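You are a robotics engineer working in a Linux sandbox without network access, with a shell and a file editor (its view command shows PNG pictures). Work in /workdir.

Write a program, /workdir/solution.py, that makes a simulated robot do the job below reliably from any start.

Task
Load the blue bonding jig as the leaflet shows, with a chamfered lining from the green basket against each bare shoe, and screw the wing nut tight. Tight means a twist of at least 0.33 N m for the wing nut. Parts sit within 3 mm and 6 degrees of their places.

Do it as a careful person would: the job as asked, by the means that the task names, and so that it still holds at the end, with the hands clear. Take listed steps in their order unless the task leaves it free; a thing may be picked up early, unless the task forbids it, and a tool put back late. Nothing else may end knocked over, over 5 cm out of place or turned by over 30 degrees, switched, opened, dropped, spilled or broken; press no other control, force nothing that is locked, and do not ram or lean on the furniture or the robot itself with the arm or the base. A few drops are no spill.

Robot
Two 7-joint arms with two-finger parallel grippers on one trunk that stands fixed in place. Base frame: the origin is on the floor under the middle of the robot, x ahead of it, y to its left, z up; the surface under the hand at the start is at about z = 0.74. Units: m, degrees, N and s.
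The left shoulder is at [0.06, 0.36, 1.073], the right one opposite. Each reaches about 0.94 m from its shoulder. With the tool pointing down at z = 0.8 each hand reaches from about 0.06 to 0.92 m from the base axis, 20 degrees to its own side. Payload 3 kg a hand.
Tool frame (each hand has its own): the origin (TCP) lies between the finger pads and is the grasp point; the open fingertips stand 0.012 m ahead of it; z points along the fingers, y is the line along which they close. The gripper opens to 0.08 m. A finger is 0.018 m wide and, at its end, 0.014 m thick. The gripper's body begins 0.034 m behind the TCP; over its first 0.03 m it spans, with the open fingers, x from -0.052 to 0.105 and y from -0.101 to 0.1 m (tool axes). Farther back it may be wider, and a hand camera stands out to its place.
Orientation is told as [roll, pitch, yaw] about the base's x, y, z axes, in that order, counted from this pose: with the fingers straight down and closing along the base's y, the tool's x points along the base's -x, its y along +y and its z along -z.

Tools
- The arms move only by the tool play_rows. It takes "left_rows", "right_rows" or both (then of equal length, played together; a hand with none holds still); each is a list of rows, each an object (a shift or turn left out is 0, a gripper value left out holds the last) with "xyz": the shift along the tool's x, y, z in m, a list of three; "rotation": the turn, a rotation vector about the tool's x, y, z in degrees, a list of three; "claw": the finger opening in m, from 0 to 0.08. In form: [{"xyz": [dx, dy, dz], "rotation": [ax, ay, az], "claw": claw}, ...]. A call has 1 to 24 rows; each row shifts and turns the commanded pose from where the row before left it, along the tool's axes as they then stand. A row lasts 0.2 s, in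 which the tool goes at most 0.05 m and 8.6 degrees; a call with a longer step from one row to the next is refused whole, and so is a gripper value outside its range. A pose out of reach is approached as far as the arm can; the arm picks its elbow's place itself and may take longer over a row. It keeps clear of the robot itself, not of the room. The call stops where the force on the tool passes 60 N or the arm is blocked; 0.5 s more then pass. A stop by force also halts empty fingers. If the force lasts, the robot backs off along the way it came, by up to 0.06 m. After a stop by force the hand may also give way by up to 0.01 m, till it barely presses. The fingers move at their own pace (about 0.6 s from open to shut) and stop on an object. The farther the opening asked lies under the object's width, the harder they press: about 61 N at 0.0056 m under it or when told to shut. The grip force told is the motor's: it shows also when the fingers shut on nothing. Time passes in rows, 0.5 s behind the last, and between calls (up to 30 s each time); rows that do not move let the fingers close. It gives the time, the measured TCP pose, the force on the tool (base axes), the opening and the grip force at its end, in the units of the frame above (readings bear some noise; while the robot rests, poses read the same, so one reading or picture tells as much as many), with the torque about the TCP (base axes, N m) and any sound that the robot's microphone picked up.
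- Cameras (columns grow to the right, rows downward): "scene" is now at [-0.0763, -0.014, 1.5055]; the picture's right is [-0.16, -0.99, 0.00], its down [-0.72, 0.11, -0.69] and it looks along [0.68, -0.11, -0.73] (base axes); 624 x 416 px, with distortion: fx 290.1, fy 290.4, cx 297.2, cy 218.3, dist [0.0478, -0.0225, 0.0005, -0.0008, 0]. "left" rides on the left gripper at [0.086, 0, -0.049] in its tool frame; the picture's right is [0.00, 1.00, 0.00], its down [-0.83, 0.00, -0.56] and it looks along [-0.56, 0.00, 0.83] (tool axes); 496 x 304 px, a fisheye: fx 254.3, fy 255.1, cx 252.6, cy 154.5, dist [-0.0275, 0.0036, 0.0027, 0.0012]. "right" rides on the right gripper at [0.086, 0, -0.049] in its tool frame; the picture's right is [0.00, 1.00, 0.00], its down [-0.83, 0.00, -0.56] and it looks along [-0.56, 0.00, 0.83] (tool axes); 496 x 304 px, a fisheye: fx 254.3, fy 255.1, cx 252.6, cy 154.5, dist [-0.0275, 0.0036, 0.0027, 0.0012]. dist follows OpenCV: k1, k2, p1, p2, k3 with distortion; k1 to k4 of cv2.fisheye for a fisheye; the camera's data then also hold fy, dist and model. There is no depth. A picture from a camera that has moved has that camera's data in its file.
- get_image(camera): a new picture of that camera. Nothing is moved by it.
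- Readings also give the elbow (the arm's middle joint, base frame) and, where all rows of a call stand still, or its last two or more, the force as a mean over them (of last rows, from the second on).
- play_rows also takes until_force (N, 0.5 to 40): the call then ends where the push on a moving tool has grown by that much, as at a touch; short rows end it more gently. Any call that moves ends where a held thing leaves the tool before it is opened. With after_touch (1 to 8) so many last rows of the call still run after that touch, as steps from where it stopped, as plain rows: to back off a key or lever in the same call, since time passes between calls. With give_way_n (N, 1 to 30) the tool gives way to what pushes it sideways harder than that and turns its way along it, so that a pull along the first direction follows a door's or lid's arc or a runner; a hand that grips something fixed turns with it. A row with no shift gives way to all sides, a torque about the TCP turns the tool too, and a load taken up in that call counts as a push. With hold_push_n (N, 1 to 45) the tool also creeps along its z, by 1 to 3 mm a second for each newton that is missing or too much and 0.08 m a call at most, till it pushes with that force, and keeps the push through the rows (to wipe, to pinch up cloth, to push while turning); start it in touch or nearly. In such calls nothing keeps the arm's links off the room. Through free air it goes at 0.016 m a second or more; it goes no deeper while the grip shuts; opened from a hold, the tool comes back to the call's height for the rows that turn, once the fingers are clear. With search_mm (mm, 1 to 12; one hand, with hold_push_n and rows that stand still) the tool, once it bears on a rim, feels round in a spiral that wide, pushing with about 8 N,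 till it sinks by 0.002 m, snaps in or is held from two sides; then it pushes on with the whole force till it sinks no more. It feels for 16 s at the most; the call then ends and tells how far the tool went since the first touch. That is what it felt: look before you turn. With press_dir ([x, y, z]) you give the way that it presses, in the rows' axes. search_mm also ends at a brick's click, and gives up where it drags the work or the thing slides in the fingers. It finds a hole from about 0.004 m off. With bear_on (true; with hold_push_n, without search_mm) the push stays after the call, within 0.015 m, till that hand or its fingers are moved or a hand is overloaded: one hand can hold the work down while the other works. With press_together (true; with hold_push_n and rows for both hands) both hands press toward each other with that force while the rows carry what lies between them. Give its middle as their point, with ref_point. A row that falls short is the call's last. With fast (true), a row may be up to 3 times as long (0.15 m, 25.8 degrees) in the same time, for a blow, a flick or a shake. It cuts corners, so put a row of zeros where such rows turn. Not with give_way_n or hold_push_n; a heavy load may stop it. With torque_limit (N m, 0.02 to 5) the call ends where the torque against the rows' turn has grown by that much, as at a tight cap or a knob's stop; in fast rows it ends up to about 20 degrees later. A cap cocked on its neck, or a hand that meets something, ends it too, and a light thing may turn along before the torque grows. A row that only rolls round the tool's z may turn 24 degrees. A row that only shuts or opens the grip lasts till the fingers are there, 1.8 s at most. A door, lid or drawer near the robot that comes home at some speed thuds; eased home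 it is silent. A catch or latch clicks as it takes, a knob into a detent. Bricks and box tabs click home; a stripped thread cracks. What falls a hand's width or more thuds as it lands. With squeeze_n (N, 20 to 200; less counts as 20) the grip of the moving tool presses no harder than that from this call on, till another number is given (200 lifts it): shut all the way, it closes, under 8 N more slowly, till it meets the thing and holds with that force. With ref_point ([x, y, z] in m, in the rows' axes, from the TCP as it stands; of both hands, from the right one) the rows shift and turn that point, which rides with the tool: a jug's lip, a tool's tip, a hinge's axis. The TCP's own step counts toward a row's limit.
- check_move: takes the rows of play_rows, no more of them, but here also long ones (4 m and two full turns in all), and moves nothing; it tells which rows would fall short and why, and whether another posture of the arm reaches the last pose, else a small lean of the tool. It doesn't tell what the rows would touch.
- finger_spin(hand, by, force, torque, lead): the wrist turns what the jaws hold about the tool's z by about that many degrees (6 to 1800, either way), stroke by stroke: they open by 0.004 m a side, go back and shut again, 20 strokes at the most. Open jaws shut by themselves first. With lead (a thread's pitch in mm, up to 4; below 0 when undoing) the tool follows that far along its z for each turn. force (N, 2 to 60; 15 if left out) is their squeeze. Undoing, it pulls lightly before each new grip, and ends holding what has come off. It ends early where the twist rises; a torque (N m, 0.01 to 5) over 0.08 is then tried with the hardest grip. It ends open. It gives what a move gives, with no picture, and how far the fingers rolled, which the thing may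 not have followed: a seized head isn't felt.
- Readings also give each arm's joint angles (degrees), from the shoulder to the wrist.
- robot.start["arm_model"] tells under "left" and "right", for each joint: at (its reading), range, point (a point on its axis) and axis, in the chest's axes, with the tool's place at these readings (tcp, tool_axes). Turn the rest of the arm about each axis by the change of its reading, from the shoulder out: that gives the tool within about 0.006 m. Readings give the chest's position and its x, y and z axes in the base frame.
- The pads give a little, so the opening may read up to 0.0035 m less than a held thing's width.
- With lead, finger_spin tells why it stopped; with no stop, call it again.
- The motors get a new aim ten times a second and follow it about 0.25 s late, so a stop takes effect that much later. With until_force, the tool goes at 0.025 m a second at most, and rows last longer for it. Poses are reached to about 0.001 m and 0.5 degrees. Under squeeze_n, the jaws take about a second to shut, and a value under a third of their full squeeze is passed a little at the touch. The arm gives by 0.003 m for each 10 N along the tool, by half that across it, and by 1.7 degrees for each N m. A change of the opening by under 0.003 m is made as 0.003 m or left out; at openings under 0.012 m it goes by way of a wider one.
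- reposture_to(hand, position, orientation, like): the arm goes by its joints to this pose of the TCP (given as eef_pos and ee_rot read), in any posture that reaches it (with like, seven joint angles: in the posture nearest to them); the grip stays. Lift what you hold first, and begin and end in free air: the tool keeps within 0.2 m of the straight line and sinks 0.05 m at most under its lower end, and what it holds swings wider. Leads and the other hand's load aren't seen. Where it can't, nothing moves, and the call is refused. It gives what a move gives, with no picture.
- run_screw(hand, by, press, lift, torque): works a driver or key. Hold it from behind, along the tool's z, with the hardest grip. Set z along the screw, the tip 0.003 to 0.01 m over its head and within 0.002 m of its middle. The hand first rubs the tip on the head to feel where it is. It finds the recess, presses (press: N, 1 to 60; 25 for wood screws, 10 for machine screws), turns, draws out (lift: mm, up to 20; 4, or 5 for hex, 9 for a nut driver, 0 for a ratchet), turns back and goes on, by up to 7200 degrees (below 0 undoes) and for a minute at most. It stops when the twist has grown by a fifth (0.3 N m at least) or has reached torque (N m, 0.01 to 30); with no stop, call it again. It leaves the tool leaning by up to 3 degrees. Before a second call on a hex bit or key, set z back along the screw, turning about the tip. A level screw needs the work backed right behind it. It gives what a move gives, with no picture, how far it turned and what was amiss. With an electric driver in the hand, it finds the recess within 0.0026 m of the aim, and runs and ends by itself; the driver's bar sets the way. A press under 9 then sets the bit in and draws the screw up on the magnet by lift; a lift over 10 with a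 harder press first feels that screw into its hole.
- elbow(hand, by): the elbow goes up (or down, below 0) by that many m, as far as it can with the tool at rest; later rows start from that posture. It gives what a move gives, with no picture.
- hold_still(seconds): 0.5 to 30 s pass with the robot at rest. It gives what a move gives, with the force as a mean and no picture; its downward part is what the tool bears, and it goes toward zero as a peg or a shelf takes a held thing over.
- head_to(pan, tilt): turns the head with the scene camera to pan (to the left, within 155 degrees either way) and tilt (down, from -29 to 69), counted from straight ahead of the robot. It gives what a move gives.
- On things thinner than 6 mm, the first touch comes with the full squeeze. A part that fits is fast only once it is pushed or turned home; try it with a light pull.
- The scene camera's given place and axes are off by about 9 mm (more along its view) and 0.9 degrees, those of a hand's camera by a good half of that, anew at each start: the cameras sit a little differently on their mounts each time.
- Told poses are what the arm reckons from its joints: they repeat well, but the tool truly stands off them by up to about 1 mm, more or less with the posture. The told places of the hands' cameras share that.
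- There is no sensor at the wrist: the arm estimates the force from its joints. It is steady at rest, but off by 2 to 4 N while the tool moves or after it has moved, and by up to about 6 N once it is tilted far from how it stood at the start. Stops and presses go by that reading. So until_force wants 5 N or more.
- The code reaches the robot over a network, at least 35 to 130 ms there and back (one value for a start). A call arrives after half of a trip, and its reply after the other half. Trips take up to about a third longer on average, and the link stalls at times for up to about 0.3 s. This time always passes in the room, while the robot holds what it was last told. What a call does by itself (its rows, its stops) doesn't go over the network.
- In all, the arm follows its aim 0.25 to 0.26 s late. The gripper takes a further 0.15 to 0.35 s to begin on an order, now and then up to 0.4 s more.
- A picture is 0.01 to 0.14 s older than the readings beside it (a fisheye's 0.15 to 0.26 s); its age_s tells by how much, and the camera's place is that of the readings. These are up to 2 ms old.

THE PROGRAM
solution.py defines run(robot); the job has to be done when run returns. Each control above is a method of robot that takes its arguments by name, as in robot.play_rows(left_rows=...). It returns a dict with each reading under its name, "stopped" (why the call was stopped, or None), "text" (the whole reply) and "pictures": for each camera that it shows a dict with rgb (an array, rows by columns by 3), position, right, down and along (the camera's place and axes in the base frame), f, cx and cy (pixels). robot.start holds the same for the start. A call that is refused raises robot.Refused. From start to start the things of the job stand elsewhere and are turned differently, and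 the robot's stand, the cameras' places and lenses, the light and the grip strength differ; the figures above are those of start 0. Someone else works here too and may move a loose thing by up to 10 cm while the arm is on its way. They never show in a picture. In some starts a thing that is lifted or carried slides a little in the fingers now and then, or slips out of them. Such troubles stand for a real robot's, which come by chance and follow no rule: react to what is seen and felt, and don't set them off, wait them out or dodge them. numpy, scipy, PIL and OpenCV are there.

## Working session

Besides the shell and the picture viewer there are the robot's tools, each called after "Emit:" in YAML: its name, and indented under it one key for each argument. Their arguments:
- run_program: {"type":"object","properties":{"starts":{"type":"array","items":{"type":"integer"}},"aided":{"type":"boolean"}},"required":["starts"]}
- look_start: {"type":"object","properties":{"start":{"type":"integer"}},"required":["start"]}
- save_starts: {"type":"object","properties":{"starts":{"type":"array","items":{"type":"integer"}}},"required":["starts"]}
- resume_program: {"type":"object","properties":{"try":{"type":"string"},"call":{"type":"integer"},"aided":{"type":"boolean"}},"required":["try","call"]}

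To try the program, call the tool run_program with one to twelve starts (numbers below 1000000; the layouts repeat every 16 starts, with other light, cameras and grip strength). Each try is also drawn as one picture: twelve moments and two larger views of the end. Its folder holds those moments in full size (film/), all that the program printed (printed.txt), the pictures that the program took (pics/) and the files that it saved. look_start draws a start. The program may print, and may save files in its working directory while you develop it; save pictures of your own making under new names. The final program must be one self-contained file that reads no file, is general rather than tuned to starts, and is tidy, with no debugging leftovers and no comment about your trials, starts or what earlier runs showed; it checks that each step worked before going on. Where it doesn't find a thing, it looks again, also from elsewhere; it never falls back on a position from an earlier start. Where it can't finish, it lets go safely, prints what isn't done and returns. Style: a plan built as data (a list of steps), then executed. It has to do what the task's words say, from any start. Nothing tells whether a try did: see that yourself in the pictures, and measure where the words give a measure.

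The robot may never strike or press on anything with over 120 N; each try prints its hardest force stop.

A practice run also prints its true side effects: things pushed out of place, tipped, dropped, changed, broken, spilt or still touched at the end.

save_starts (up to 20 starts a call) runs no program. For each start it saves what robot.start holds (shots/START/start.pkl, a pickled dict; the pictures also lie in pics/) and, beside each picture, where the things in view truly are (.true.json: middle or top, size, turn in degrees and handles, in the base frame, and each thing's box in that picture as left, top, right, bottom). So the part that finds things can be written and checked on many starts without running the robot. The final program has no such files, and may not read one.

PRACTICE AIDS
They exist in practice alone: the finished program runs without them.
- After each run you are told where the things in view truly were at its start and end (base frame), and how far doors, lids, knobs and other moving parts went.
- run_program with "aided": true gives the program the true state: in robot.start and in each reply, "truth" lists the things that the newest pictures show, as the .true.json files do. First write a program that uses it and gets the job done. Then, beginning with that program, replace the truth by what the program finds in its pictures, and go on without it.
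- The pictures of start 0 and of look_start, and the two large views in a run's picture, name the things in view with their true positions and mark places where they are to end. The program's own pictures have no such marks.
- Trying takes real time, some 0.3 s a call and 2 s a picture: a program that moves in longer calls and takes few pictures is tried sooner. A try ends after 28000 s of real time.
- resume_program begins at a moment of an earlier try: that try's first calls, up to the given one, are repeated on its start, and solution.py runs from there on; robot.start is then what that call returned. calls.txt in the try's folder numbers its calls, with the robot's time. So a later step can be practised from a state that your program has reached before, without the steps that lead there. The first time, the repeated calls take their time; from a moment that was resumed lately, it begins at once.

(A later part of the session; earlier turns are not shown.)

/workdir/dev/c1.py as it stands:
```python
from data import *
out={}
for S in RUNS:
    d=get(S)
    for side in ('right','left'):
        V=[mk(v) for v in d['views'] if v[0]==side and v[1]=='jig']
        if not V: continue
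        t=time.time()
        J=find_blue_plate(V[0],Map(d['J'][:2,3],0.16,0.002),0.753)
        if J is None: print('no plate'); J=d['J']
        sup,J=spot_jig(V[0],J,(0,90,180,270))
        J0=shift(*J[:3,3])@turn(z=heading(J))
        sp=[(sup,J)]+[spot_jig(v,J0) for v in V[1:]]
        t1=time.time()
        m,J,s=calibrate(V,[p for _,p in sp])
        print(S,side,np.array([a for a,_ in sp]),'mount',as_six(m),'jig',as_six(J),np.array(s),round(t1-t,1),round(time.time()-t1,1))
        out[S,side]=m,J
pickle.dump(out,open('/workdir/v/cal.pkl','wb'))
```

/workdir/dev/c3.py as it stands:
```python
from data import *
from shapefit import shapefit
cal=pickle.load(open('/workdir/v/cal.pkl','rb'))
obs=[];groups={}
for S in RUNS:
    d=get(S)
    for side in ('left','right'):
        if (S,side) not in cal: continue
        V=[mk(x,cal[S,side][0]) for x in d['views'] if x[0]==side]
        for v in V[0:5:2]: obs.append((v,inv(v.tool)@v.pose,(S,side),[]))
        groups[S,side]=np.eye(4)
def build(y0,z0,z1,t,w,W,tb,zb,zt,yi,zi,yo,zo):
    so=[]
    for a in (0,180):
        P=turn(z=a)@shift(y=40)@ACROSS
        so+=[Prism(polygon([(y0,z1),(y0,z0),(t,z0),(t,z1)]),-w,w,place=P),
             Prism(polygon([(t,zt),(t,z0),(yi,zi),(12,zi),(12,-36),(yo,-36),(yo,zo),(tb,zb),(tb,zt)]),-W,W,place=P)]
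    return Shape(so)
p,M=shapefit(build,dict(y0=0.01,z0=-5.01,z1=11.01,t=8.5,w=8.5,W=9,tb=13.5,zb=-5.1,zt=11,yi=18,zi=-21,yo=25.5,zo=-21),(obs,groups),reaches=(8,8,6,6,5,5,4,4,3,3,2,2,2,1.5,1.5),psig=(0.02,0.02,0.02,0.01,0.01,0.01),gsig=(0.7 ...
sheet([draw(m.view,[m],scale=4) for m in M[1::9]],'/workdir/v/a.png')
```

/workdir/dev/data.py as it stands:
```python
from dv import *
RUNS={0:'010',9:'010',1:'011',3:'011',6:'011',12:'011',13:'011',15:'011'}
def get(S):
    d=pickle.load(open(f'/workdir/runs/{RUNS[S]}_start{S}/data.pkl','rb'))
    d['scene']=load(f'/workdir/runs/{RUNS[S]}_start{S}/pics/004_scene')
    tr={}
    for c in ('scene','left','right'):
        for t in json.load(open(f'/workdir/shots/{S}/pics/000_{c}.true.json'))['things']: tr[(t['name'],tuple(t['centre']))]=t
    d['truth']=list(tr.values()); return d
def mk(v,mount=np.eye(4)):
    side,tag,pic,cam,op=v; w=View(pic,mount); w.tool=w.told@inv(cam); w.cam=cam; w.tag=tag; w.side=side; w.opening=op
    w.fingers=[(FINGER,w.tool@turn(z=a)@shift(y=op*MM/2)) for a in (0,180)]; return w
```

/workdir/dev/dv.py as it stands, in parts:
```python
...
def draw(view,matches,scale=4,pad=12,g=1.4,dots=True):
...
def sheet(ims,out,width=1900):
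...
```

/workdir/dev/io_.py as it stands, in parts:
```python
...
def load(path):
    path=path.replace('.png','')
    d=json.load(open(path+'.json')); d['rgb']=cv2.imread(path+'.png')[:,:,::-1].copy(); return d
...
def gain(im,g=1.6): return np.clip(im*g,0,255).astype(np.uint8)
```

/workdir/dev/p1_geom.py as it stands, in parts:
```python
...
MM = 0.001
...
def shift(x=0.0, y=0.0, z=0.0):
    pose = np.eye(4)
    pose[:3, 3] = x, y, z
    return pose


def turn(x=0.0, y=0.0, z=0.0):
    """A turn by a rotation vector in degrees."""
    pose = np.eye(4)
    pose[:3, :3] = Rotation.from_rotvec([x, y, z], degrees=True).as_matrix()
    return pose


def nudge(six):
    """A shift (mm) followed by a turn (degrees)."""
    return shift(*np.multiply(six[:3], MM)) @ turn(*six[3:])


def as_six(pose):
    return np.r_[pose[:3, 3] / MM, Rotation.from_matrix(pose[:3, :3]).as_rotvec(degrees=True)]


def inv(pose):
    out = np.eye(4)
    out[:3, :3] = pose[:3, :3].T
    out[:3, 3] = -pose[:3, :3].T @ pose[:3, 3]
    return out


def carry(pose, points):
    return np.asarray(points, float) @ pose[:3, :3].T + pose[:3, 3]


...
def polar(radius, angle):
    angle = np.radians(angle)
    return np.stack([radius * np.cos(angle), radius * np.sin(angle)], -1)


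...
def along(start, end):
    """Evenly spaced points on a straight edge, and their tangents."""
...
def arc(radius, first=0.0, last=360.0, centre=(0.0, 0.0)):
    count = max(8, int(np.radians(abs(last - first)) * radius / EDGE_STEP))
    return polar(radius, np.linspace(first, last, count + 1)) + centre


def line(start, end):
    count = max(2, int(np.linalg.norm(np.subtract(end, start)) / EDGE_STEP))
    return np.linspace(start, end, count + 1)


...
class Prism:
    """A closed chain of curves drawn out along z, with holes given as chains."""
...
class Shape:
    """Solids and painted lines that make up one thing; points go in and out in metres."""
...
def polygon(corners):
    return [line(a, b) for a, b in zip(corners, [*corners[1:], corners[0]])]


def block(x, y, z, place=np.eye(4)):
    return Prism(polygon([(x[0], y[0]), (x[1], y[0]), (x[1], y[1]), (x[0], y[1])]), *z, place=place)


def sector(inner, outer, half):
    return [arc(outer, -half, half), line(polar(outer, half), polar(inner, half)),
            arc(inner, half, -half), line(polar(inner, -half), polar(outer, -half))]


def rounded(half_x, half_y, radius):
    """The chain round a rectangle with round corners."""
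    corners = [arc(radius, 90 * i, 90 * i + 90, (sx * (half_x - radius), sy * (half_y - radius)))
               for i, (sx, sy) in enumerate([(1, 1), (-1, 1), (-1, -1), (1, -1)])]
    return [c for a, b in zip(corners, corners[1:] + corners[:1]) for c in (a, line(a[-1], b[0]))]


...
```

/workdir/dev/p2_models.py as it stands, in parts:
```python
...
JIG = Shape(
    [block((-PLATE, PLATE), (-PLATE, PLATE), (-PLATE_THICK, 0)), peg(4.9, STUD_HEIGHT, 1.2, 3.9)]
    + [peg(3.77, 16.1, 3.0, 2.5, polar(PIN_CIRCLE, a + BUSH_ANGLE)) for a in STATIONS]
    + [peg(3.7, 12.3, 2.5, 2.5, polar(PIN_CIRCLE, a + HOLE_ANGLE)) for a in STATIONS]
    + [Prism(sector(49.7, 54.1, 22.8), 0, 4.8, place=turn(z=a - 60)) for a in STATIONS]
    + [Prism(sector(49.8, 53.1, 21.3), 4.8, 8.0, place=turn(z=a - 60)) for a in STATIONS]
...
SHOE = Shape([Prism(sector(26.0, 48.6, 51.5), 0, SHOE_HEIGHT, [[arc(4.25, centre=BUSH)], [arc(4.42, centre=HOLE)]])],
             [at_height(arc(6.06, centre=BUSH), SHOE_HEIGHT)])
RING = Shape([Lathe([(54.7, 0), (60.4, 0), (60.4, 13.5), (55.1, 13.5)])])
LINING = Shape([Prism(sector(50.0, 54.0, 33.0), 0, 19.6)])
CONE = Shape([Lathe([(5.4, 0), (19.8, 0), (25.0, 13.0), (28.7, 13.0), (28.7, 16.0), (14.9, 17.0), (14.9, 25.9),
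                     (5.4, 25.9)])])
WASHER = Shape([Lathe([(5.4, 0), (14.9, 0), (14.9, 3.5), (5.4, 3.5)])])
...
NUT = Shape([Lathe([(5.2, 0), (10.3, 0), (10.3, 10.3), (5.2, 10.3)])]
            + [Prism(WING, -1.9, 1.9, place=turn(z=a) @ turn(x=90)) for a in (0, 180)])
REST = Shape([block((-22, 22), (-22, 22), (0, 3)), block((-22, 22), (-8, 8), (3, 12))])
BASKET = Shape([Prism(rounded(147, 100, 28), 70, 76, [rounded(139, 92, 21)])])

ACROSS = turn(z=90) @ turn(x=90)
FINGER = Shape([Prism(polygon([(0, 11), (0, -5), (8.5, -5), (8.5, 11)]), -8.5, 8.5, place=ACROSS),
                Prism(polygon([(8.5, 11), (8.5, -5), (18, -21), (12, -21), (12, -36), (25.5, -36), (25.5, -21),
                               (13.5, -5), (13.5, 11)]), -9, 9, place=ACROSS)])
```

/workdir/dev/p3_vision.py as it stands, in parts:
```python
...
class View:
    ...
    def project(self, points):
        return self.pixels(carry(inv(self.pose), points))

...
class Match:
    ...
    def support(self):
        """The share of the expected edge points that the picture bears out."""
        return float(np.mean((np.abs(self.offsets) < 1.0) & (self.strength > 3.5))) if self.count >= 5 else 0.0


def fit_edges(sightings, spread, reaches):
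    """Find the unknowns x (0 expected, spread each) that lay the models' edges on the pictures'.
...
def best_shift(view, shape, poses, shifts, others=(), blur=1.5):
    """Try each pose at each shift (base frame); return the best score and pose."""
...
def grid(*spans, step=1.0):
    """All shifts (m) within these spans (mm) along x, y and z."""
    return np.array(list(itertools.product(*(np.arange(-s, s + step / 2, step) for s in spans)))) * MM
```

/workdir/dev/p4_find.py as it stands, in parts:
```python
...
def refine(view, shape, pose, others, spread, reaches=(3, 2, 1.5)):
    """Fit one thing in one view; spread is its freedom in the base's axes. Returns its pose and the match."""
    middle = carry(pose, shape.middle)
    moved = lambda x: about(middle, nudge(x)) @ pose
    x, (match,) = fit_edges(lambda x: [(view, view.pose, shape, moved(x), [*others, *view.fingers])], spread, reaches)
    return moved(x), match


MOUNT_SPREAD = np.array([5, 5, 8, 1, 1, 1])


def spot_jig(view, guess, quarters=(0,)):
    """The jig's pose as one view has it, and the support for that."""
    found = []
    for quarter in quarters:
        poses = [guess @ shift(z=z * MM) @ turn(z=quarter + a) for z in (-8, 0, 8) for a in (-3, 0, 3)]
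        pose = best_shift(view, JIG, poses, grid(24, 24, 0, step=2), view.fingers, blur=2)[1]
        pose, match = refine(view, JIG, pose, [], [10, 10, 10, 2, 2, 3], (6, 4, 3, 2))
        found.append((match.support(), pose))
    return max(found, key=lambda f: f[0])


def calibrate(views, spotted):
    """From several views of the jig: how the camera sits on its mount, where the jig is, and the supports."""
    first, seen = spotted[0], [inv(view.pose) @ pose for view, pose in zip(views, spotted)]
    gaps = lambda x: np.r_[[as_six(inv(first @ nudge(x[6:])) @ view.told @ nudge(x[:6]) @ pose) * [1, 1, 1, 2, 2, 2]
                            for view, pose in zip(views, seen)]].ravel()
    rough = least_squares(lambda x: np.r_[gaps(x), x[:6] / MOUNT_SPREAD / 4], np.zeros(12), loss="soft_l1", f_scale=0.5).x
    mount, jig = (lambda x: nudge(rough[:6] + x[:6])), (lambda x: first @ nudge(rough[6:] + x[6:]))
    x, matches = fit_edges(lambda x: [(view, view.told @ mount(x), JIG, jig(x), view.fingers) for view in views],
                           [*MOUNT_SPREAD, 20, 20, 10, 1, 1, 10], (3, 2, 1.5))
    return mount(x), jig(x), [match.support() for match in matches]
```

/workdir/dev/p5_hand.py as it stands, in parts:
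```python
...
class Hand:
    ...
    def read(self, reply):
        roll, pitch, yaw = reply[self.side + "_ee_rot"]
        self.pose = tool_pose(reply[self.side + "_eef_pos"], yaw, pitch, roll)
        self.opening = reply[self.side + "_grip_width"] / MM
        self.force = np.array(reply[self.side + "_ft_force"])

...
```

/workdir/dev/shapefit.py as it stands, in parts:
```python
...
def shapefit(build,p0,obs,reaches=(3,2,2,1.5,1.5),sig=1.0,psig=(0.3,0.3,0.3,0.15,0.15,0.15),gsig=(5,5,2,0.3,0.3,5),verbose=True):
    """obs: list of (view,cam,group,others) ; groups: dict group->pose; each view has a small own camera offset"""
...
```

View /workdir/v/a.png

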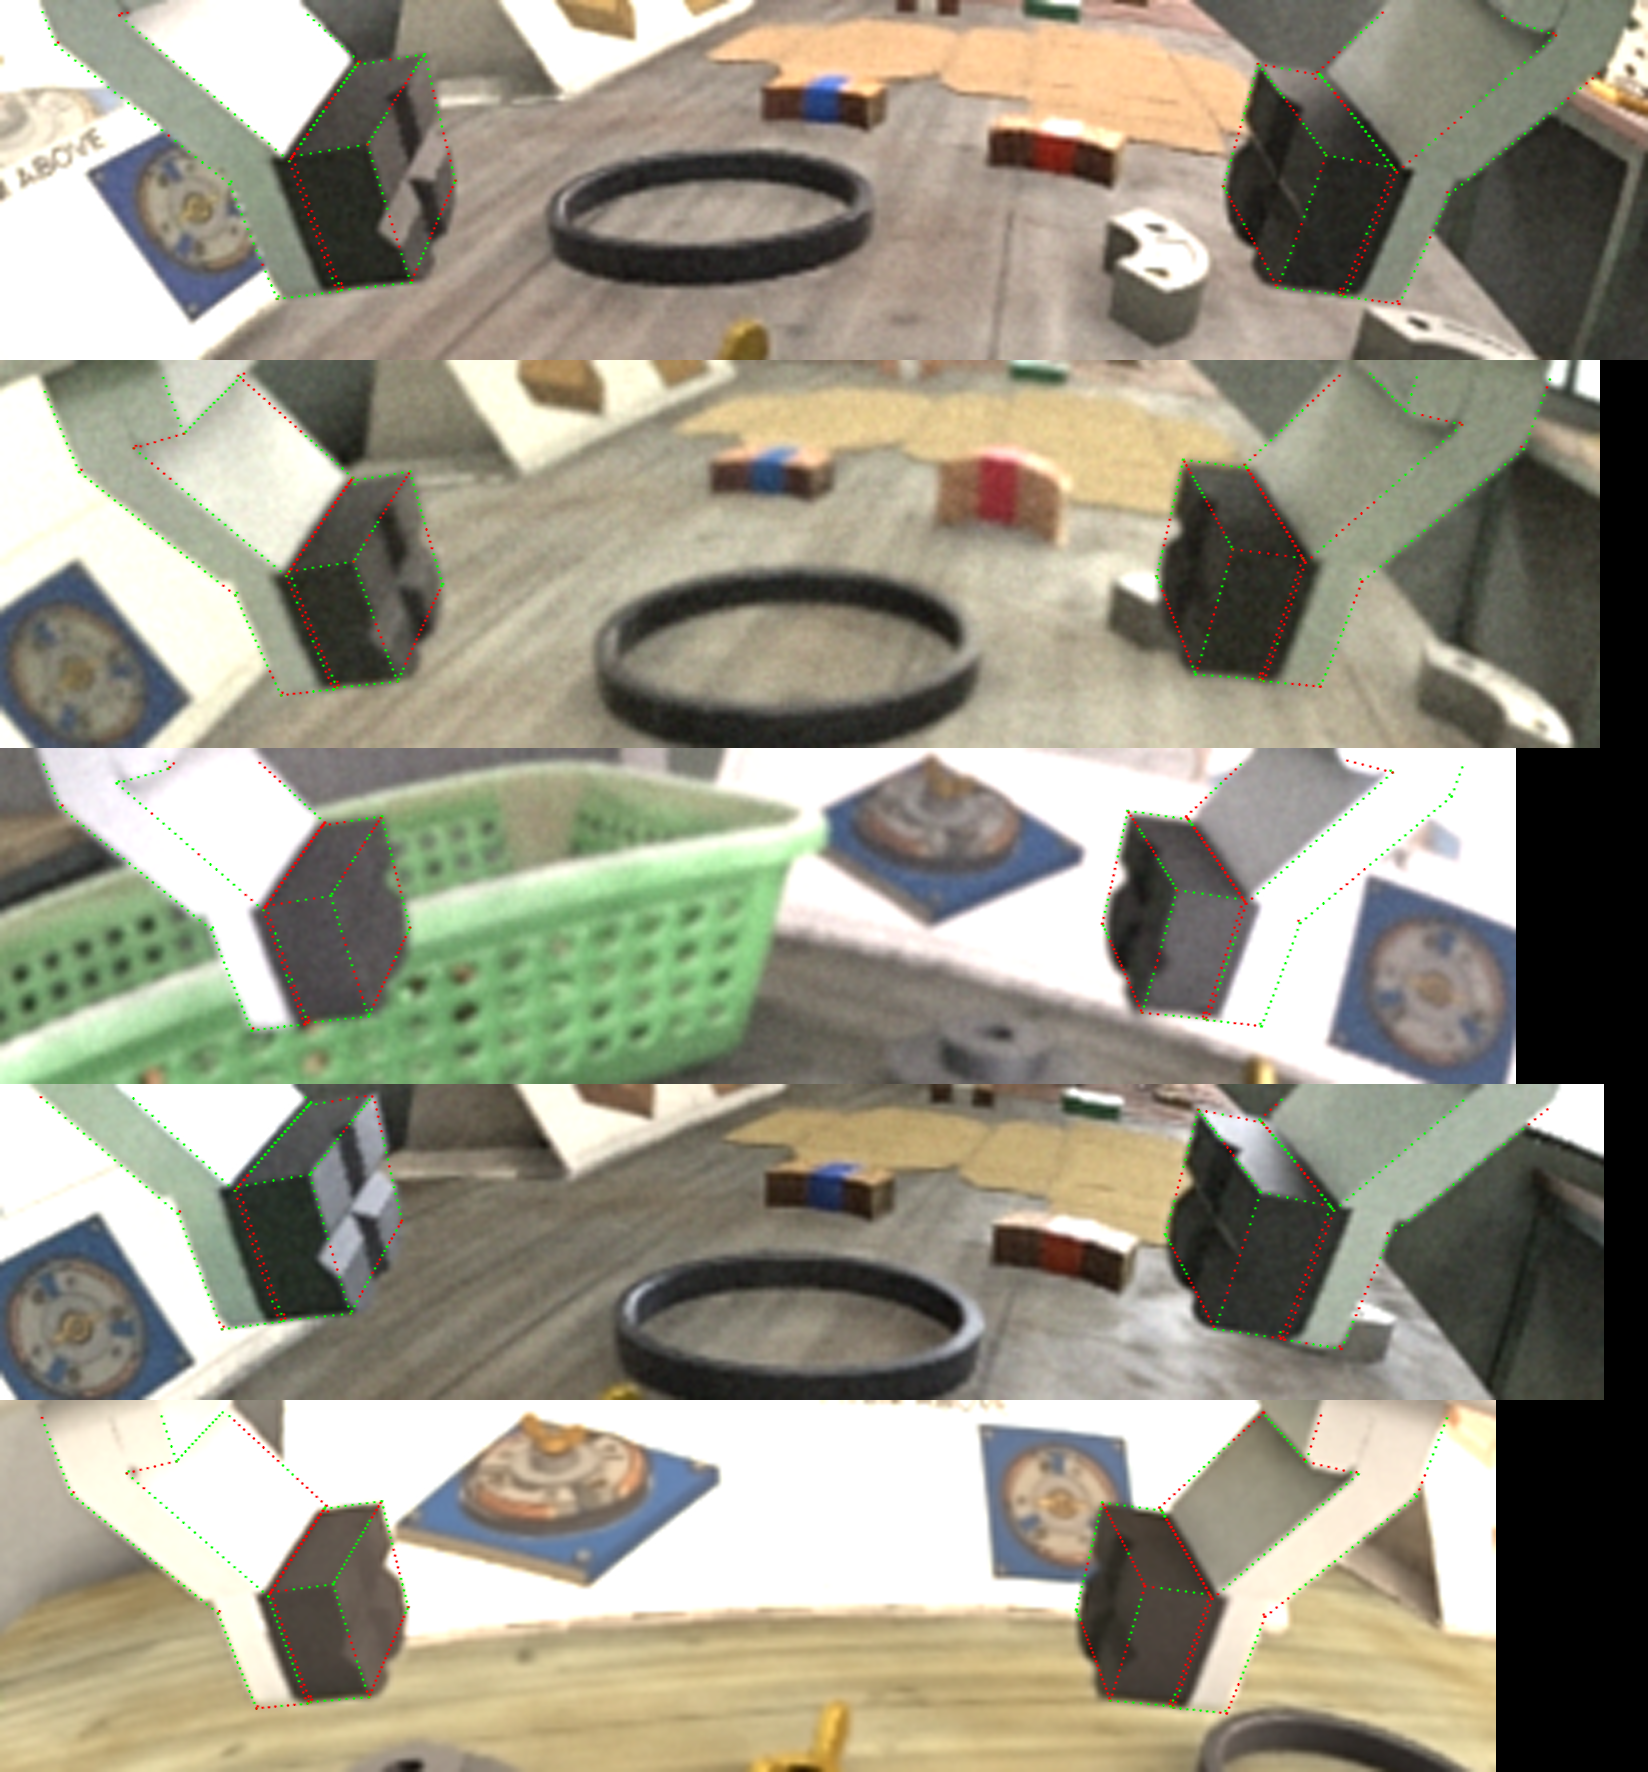

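```bash
cd /workdir/dev; python - <<'E'
s=open('c3.py').read()
a=s.index('def build'); b=s.index('sheet(')
s=s[:a]+'''def build(y0,z0,z1,t,m,w,W,tb,zb,yi,zi,yo,zo,yk):
    so=[];mk_=[]
    for a in (0,180):
        Q=turn(z=a)@shift(y=40); P=Q@ACROSS
        so+=[Prism(polygon([(y0,z1),(y0,z0),(t,z0),(yi,zi),(yk,zi),(yk,-36),(yo,-36),(yo,zo),(tb,zb),(tb,z1)]),-w,w,place=P)]
        for x in (-w,w):
            p,tt=along((x,m,z0),(x,m,z1)); mk_.append((carry(Q,p),tt@Q[:3,:3].T))
    return Shape(so,mk_)
p,M=shapefit(build,dict(y0=-0.2,z0=-4.4,z1=10.6,t=7,m=8.6,w=8.8,W=9,tb=13.5,zb=-3.3,yi=18,zi=-21.6,yo=25.5,zo=-21,yk=12),(obs,groups),reaches=(8,8,6,6,5,5,4,4,3,3,2,2,2,1.5,1.5),psig=(0.02,0.02,0.02,0.01,0.01,0.01),gsig=(0.7,0.7,1.3,0.3,0.3,0.5))
'''+s[b:]
open('c3.py','w').write(s)
E
python c3.py
```

```text
y0=-0.47(0.08) z0=-4.81(0.05) z1=10.39(0.08) t=7.65(0.10) m=8.89(0.10) w=8.43(0.03) W=9.00(1.00) tb=13.82(0.11) zb=-3.02(0.08) yi=18.29(0.12) zi=-21.60(1.00) yo=25.87(0.13) zo=-20.85(0.07) yk=12.10(0.11)
   (0, 'left') [ 0.37 -0.06  0.03  0.06 -0.42 -0.24]
   (0, 'right') [ 0.11 -0.21 -1.7  -0.07 -0.03  0.78]
   (9, 'right') [ 0.28 -0.53 -0.56  0.06  0.04 -0.37]
   (1, 'left') [ 0.62 -0.53  1.85 -0.22 -0.54  0.5 ]
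   (1, 'right') [-0.12  0.13  0.74  0.13  0.17 -0.45]
   (3, 'left') [ 1.    0.07 -0.32  0.15 -0.32 -0.36]
   (3, 'right') [-0.21 -0.55 -0.74  0.04 -0.11 -0.75]
   (6, 'left') [-0.31 -0.96  0.21 -0.17 -0.1   0.97]
   (6, 'right') [ 0.07  0.31 -0.39  0.08 -0.01 -0.11]
   (12, 'left') [ 0.4   0.07  0.01  0.11 -0.01  0.24]
   (12, 'right') [-0.23  0.01  2.78 -0.05  0.04  0.33]
   (13, 'left') [-0.3  -0.09 -0.11  0.07  0.07 -0.04]
   (13, 'right') [-0.44 -0.16  0.43 -0.21  0.14  0.9 ]
   (15, 'left') [-0.45 -0.7   0.82  0.01 -0.05 -0.29]
   (15, 'right') [ 0.08 -0.06 -0.56 -0.01  0.11  0.33]
  support [0.77, 0.82, 0.8, 0.8, 0.75, 0.81, 0.86, 0.82, 0.85, 0.75, 0.76, 0.69, 0.73, 0.78, 0.78, 0.79, 0.83, 0.83, 0.8, 0.76, 0.76, 0.71, 0.78, 0.74, 0.76, 0.75, 0.79, 0.83, 0.86, 0.81, 0.75, 0.77, 0.84, 0.84, 0.83, 0.85, 0.81, 0.78, 0.8, 0.74, 0.76, 0.71, 0.75, 0.73, 0.81]
```

```bash
cd /workdir/dev; python - <<'E'
s=open('p2_models.py').read()
a=s.index('ACROSS =')
s=s[:a]+'''FINGER = Shape([Prism(polygon([(-0.4, 10.4), (-0.4, -4.8), (7.65, -4.8), (18.3, -21.6), (12.1, -21.6), (12.1, -36),
                               (25.9, -36), (25.9, -20.85), (13.8, -3.0), (13.8, 10.4)]), -8.45, 8.45,
                      place=turn(z=90) @ turn(x=90))],
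               [along((x, 8.9, -4.8), (x, 8.9, 10.4)) for x in (-8.45, 8.45)])
'''
open('p2_models.py','w').write(s)
s=open('p4_find.py').read()
a=s.index('MOUNT_SPREAD ='); 
s=s[:a]+'''def spot_jig(view, guess, quarters=(0,)):
    """The support for the jig's pose as one view has it, and that pose."""
    found = []
    for quarter in quarters:
        poses = [guess @ shift(z=z * MM) @ turn(z=quarter + a) for z in (-8, 0, 8) for a in (-3, 0, 3)]
        pose = best_shift(view, JIG, poses, grid(24, 24, 0, step=2), view.fingers, blur=2)[1]
        pose, match = refine(view, JIG, pose, [], [10, 10, 10, 2, 2, 3], (6, 4, 3, 2))
        found.append((match.support(), pose))
    return max(found, key=lambda f: f[0])


def calibrate(views, spotted):
    """From the jig spotted in several views and from the fingers: the camera's mount and the jig's pose."""
    seen = [inv(view.pose) @ pose for view, pose in zip(views, spotted)]

    def solve(anchor):
        gaps = lambda x: np.r_[anchor(nudge(x[:6])), np.ravel([
            as_six(inv(spotted[0] @ nudge(x[6:])) @ view.told @ nudge(x[:6]) @ pose) * [1, 1, 1, 2, 2, 2]
            for view, pose in zip(views, seen)])]
        x = least_squares(gaps, np.zeros(12), loss="soft_l1", f_scale=0.5).x
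        return nudge(x[:6]), spotted[0] @ nudge(x[6:])

    rough = solve(lambda mount: as_six(mount) / [20, 20, 30, 4, 4, 4])[0]
    x = fit_edges(lambda x: [(view, view.told @ rough, FINGER, view.tool @ nudge(x) @ inv(view.tool) @ finger, [])
                             for view in views for _, finger in view.fingers], [1, 1, 2, 0.4, 0.4, 1], (8, 6, 4, 3, 2, 1.5))[0]
    camera = inv(views[0].tool) @ views[0].told
    return solve(lambda mount: as_six(camera @ mount @ inv(camera @ rough) @ nudge(x)) * [4, 4, 4, 1.5, 1.5, 4])
'''
open('p4_find.py','w').write(s)
s=open('c1.py').read()
s=s.replace("m,J,s=calibrate(V,[p for _,p in sp])","m,J=calibrate(V,[p for _,p in sp]); s=[np.linalg.norm(as_six(inv(J)@v.told@m@inv(v.pose)@p)[:3]) for v,(_,p) in zip(V,sp)]; tz=[t['foot_top_z'][0] for t in d['truth'] if t['name']=='bare clutch shoe'][0]*1000+13")
s=s.replace("np.array(s),","np.array(s),'dz',round(J[2,3]*1000-tz,1),").replace("np.array([a for a,_ in sp]),","")
open('c1.py','w').write(s)
E
python c1.py
```

```text
0 right mount [ 2.46  6.07  4.48  0.45  0.43 -0.71] jig [652.88 -82.96 753.49  -0.16  -0.12  42.74] [0.54 0.71 1.23 0.45 0.44] dz 0.5 7.6 0.5
0 left mount [5.29 2.26 9.23 0.09 0.45 0.23] jig [652.13 -83.14 753.29  -0.18  -0.03  42.32] [1.91 1.14 0.79 0.47 0.35] dz 0.3 7.7 0.5
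9 right mount [-1.28 -3.51  4.45  0.88  0.35 -0.26] jig [ 529.4  -389.38  751.21   -0.11    0.07    4.67] [1.17 0.82 0.24 0.45 0.77] dz 0.2 7.9 0.5
1 right mount [ 6.13 -2.22 -9.53  0.01  0.15 -0.07] jig [706.44  48.12 756.42  -0.13   0.12  51.83] [0.28 1.04 0.27 1.46 0.41] dz 0.4 8.6 0.5
1 left mount [-4.31  3.51  0.26  0.01  0.53  0.08] jig [706.09  47.81 756.81   0.27   0.29  51.51] [0.21 0.31 0.5  1.1  0.86] dz 0.8 7.6 0.5
3 right mount [-1.51 -3.53 -1.57  0.11  0.46  0.3 ] jig [502.39  -7.88 754.32  -0.2   -0.02   0.67] [1.31 0.32 0.52 0.98 0.97] dz 0.3 7.5 0.5
3 left mount [ 0.96  0.05  1.94  0.22 -0.58  0.37] jig [502.99  -8.18 754.65  -0.31   0.07   0.76] [0.31 1.17 0.63 0.52 0.19] dz 0.7 8.0 0.4
6 right mount [-2.48  0.05  1.6   0.49 -0.28  0.42] jig [659.21  15.09 747.09  -0.05   0.1   46.84] [0.94 0.64 0.51 0.66 1.1 ] dz 0.1 8.3 0.5
6 left mount [ 3.    0.58 -7.86  0.05  0.53 -0.48] jig [658.37  16.12 746.75  -0.2    0.06  47.11] [0.4  0.63 0.77 0.4  1.2 ] dz -0.3 8.3 0.6
12 right mount [-2.13 -1.86  1.22  0.73  0.39 -0.  ] jig [654.9  -42.14 753.3   -0.22   0.18  39.87] [0.97 0.04 0.18 1.06 0.99] dz 0.3 9.2 0.5
12 left mount [ 0.83 -2.37 10.15 -0.12 -0.04 -0.85] jig [655.17 -41.94 753.26  -0.19   0.12  39.87] [0.51 0.75 0.17 0.19 0.35] dz 0.3 9.7 0.5
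13 right mount [-3.85 -0.46 -7.01  0.54  0.07 -0.66] jig [635.46  77.22 759.16  -0.09   0.15  47.65] [0.89 0.59 0.28 0.3  1.11] dz 1.2 9.7 0.6
13 left mount [-3.35 -3.48 -0.39 -0.03 -0.23 -0.19] jig [635.22  76.85 759.6   -0.16   0.08  47.7 ] [0.28 0.7  0.5  0.44 0.36] dz 1.6 8.9 0.5
15 right mount [-4.53 -0.59 -6.4   0.07  0.06 -0.25] jig [665.1   21.23 754.41  -0.11   0.14  43.98] [1.09 0.76 0.37 0.28 0.38] dz 0.4 8.1 0.5
15 left mount [-1.85  1.81 -0.82  0.07  0.26  0.15] jig [664.82  21.58 754.72  -0.19   0.16  44.22] [1.34 0.43 0.29 0.52 0.63] dz 0.7 7.7 0.4
```

```bash
cd /workdir/dev; cat >> data.py <<'E'
OFF={'bare clutch shoe':(SHOE,32.7),'chamfered lining':(LINING,48.0),'clamp ring':(RING,0),'spreader cone':(CONE,0),'thick washer':(WASHER,0),'wing nut':(NUT,0),'washer rest':(REST,0),'green basket':(BASKET,0)}
def tposes(d,name):
    return [shift(*t['centre'][:2],t['foot_top_z'][0])@turn(z=t['yaw'])@shift(x=-OFF[name][1]*MM) for t in d['truth'] if t['name']==name]
def views(S,d,tag=None):
    cal=pickle.load(open('/workdir/v/cal.pkl','rb'))
    return [mk(x,cal[S,x[0]][0]) for x in d['views'] if tag in (None,x[1])]
E
cat > c4.py <<'E'
from data import *
from shapefit import shapefit
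obs=[];groups={}
for S in (0,3,13,15,6):
    d=get(S); V=views(S,d,'basket')
    for i,P in enumerate(tposes(d,'chamfered lining')):
        groups[S,i]=P
        for v in V[1:]: obs.append((v,v.pose,(S,i),v.fingers))
def build(r0,r1,a,h):
    return Shape([Prism(sector(r0,r1,a),0,h)])
p,M=shapefit(build,dict(r0=50.01,r1=54.01,a=33.01,h=19.6),(obs,groups),reaches=(4,4,3,3,2,2,2,1.5,1.5),gsig=(1,1,0.5,0.3,0.3,1),verbose=False)
sheet([draw(m.view,[m],scale=5,g=1.5,pad=8) for m in M[:18]],'/workdir/v/a.png')
ims=[]
for m in M[6:18]:
    px=m.targets; lo=(px.min(0)-8).astype(int); hi=(px.max(0)+8).astype(int)
    ims.append(cv2.resize(gain(m.view.rgb[lo[1]:hi[1],lo[0]:hi[0],::-1],1.4),None,fx=5,fy=5,interpolation=cv2.INTER_CUBIC)[::-1,::-1])
sheet(ims,'/workdir/v/b.png')
E
python c4.py
```

```text
r0=49.93(0.20) r1=54.20(0.20) a=33.72(0.17) h=19.14(0.09)
  support [0.86, 0.87, 0.84, 0.77, 0.79, 0.86, 0.82, 0.82, 0.84, 0.84, 0.87, 0.84, 0.89, 0.57, 0.9, 0.92, 0.87, 0.89, 0.87, 0.89, 0.83, 0.86, 0.86, 0.88, 0.82, 0.72, 0.79, 0.67, 0.87, 0.86]Traceback (most recent call last):
  File "/workdir/dev/c4.py", line 16, in <module>
    ims.append(cv2.resize(gain(m.view.rgb[lo[1]:hi[1],lo[0]:hi[0],::-1],1.4),None,fx=5,fy=5,interpolation=cv2.INTER_CUBIC)[::-1,::-1])
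               ~~~~~~~~~~^^^^^^^^^^^^^^^^^^^^^^^^^^^^^^^^^^^^^^^^^^^^^^^^^^^^^^^^^^^^^^^^^^^^^^^^^^^^^^^^^^^^^^^^^^^^^^^^^
cv2.error: OpenCV(4.12.0) /io/opencv/modules/imgproc/src/resize.cpp:4208: error: (-215:Assertion failed) !ssize.empty() in function 'resize'
```

View /workdir/v/a.png

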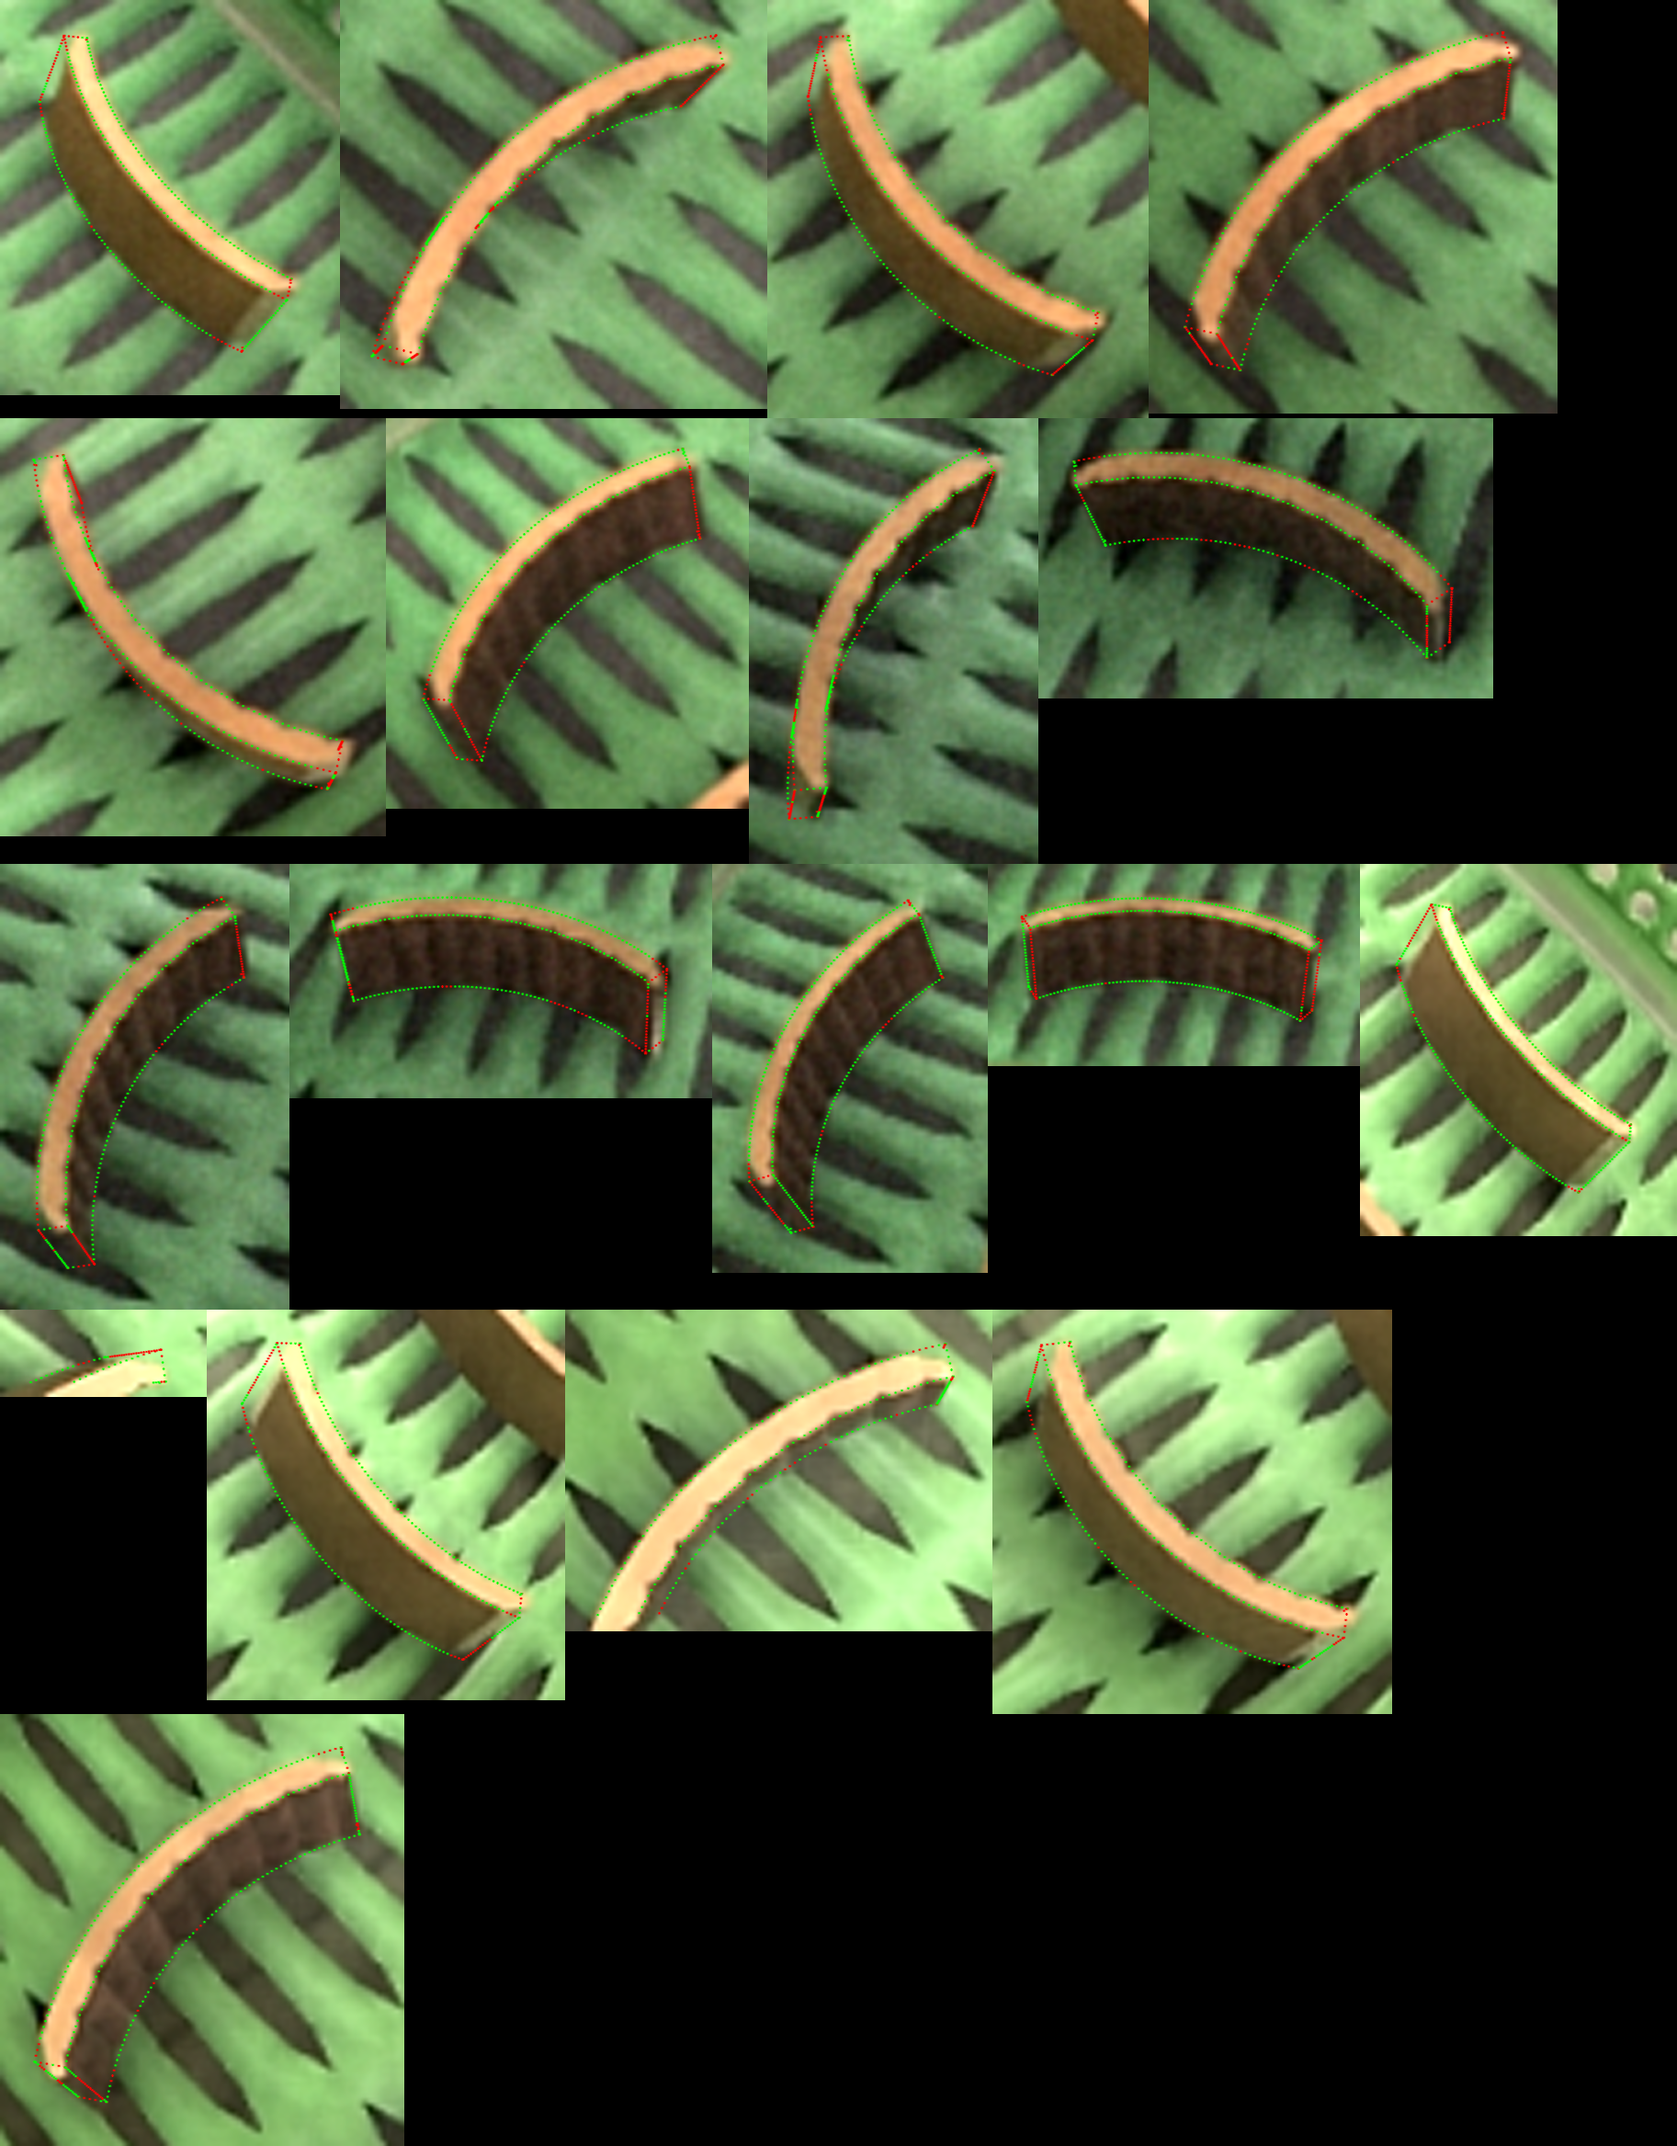

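```bash
cd /workdir/dev; cat > c4.py <<'E'
from data import *
from shapefit import shapefit
obs=[];groups={};ob2=[];g2={};ob3=[];g3={}
for S in (0,3,13,15,6,9,12):
    d=get(S); V=views(S,d,'basket')
    for i,P in enumerate(tposes(d,'chamfered lining')):
        groups[S,i]=P
        for v in V[1:]: obs.append((v,v.pose,(S,i),v.fingers))
    g2[S]=tposes(d,'green basket')[0]
    for v in V: ob2.append((v,v.pose,S,v.fingers))
    g3[S]=tposes(d,'washer rest')[0]; W=tposes(d,'thick washer')[0]
    for v in views(S,d):
        px=v.project(g3[S][:3,3][None])[0]
        if 60<px[0]<440 and 30<px[1]<200 and np.linalg.norm(v.pose[:3,3]-g3[S][:3,3])<0.27: ob3.append((v,v.pose,S,v.fingers+[(WASHER,W)]))
def build(r0,r1,a,a1,re,h):
    return Shape([Prism([arc(r1,-a1,a1),line(polar(r1,a1),polar(re,a)),line(polar(re,a),polar(r0,a)),arc(r0,a,-a),line(polar(r0,-a),polar(re,-a)),line(polar(re,-a),polar(r1,-a1))],0,h)])
p,M=shapefit(build,dict(r0=49.91,r1=54.21,a=34.01,a1=29.5,re=52,h=19.3),(obs,groups),reaches=(4,4,3,3,2,2,2,1.5,1.5,1.5),gsig=(1,1,0.5,0.3,0.3,1),verbose=False)
ims=[draw(m.view,[m],scale=4,g=1.5,pad=8) for m in M[:6]]
def build(x,y,r,xi,yi,ri,z0,z1): return Shape([Prism(rounded(x,y,r),z0,z1,[rounded(xi,yi,ri)])])
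p,M=shapefit(build,dict(x=147,y=100,r=28,xi=139,yi=92,ri=21,z0=70,z1=76),(ob2,g2),reaches=(6,6,4,4,3,3,2,2,2,1.5,1.5),gsig=(1,1,0.5,0.2,0.2,1),sig=3,verbose=False)
ims+=[draw(m.view,[m],scale=2,g=1.2,pad=8) for m in M[:3]]
def build(a,b,h,c,w,H): return Shape([block((-a,a),(-b,b),(0,h)),block((-c,c),(-w,w),(h,H))])
p,M=shapefit(build,dict(a=22,b=22,h=3,c=22,w=8,H=12),(ob3,g3),reaches=(4,4,3,3,2,2,2,1.5,1.5),gsig=(1,1,0.5,0.2,0.2,1),sig=2,verbose=False)
ims+=[draw(m.view,[m],scale=4,g=1.5,pad=8) for m in M[:12]]
sheet(ims,'/workdir/v/a.png')
E
python c4.py
```

```text
r0=49.96(0.17) r1=54.24(0.17) a=34.63(0.14) a1=29.33(0.19) re=51.76(0.20) h=19.12(0.07)
  support [0.96, 0.91, 0.95, 0.94, 0.91, 0.88, 0.91, 0.94, 0.89, 0.91, 0.87, 0.92, 0.96, 0.77, 0.94, 0.94, 0.92, 0.92, 0.96, 0.92, 0.94, 0.93, 0.9, 0.91, 0.92, 0.86, 0.83, 0.83, 0.89, 0.86, 0.95, 0.95, 0.92, 0.92, 0.9, 0.93, 0.97, 0.96, 0.95, 0.94, 0.94, 0.9]
x=145.69(0.14) y=98.85(0.10) r=35.92(0.22) xi=139.98(0.14) yi=93.22(0.10) ri=17.84(0.62) z0=70.87(0.24) z1=74.68(0.24)
  support [0.73, 0.89, 0.86, 0.87, 0.9, 0.72, 0.72, 0.85, 0.93, 0.63, 0.81, 0.71, 0.64, 0.75, 0.65, 0.82, 0.78, 0.77, 0.69, 0.94, 0.84]
a=21.49(0.09) b=21.81(0.08) h=3.19(0.16) c=21.66(0.09) w=7.21(0.07) H=10.83(0.16)
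  support [0.87, 0.89, 0.8, 0.95, 0.91, 0.84, 0.77, 0.35, 0.94, 0.91, 0.8, 0.83, 0.79, 0.9, 0.8, 0.78, 0.88, 0.93, 0.96, 0.91, 0.84, 0.79, 0.75, 0.83, 0.81, 0.61]
```

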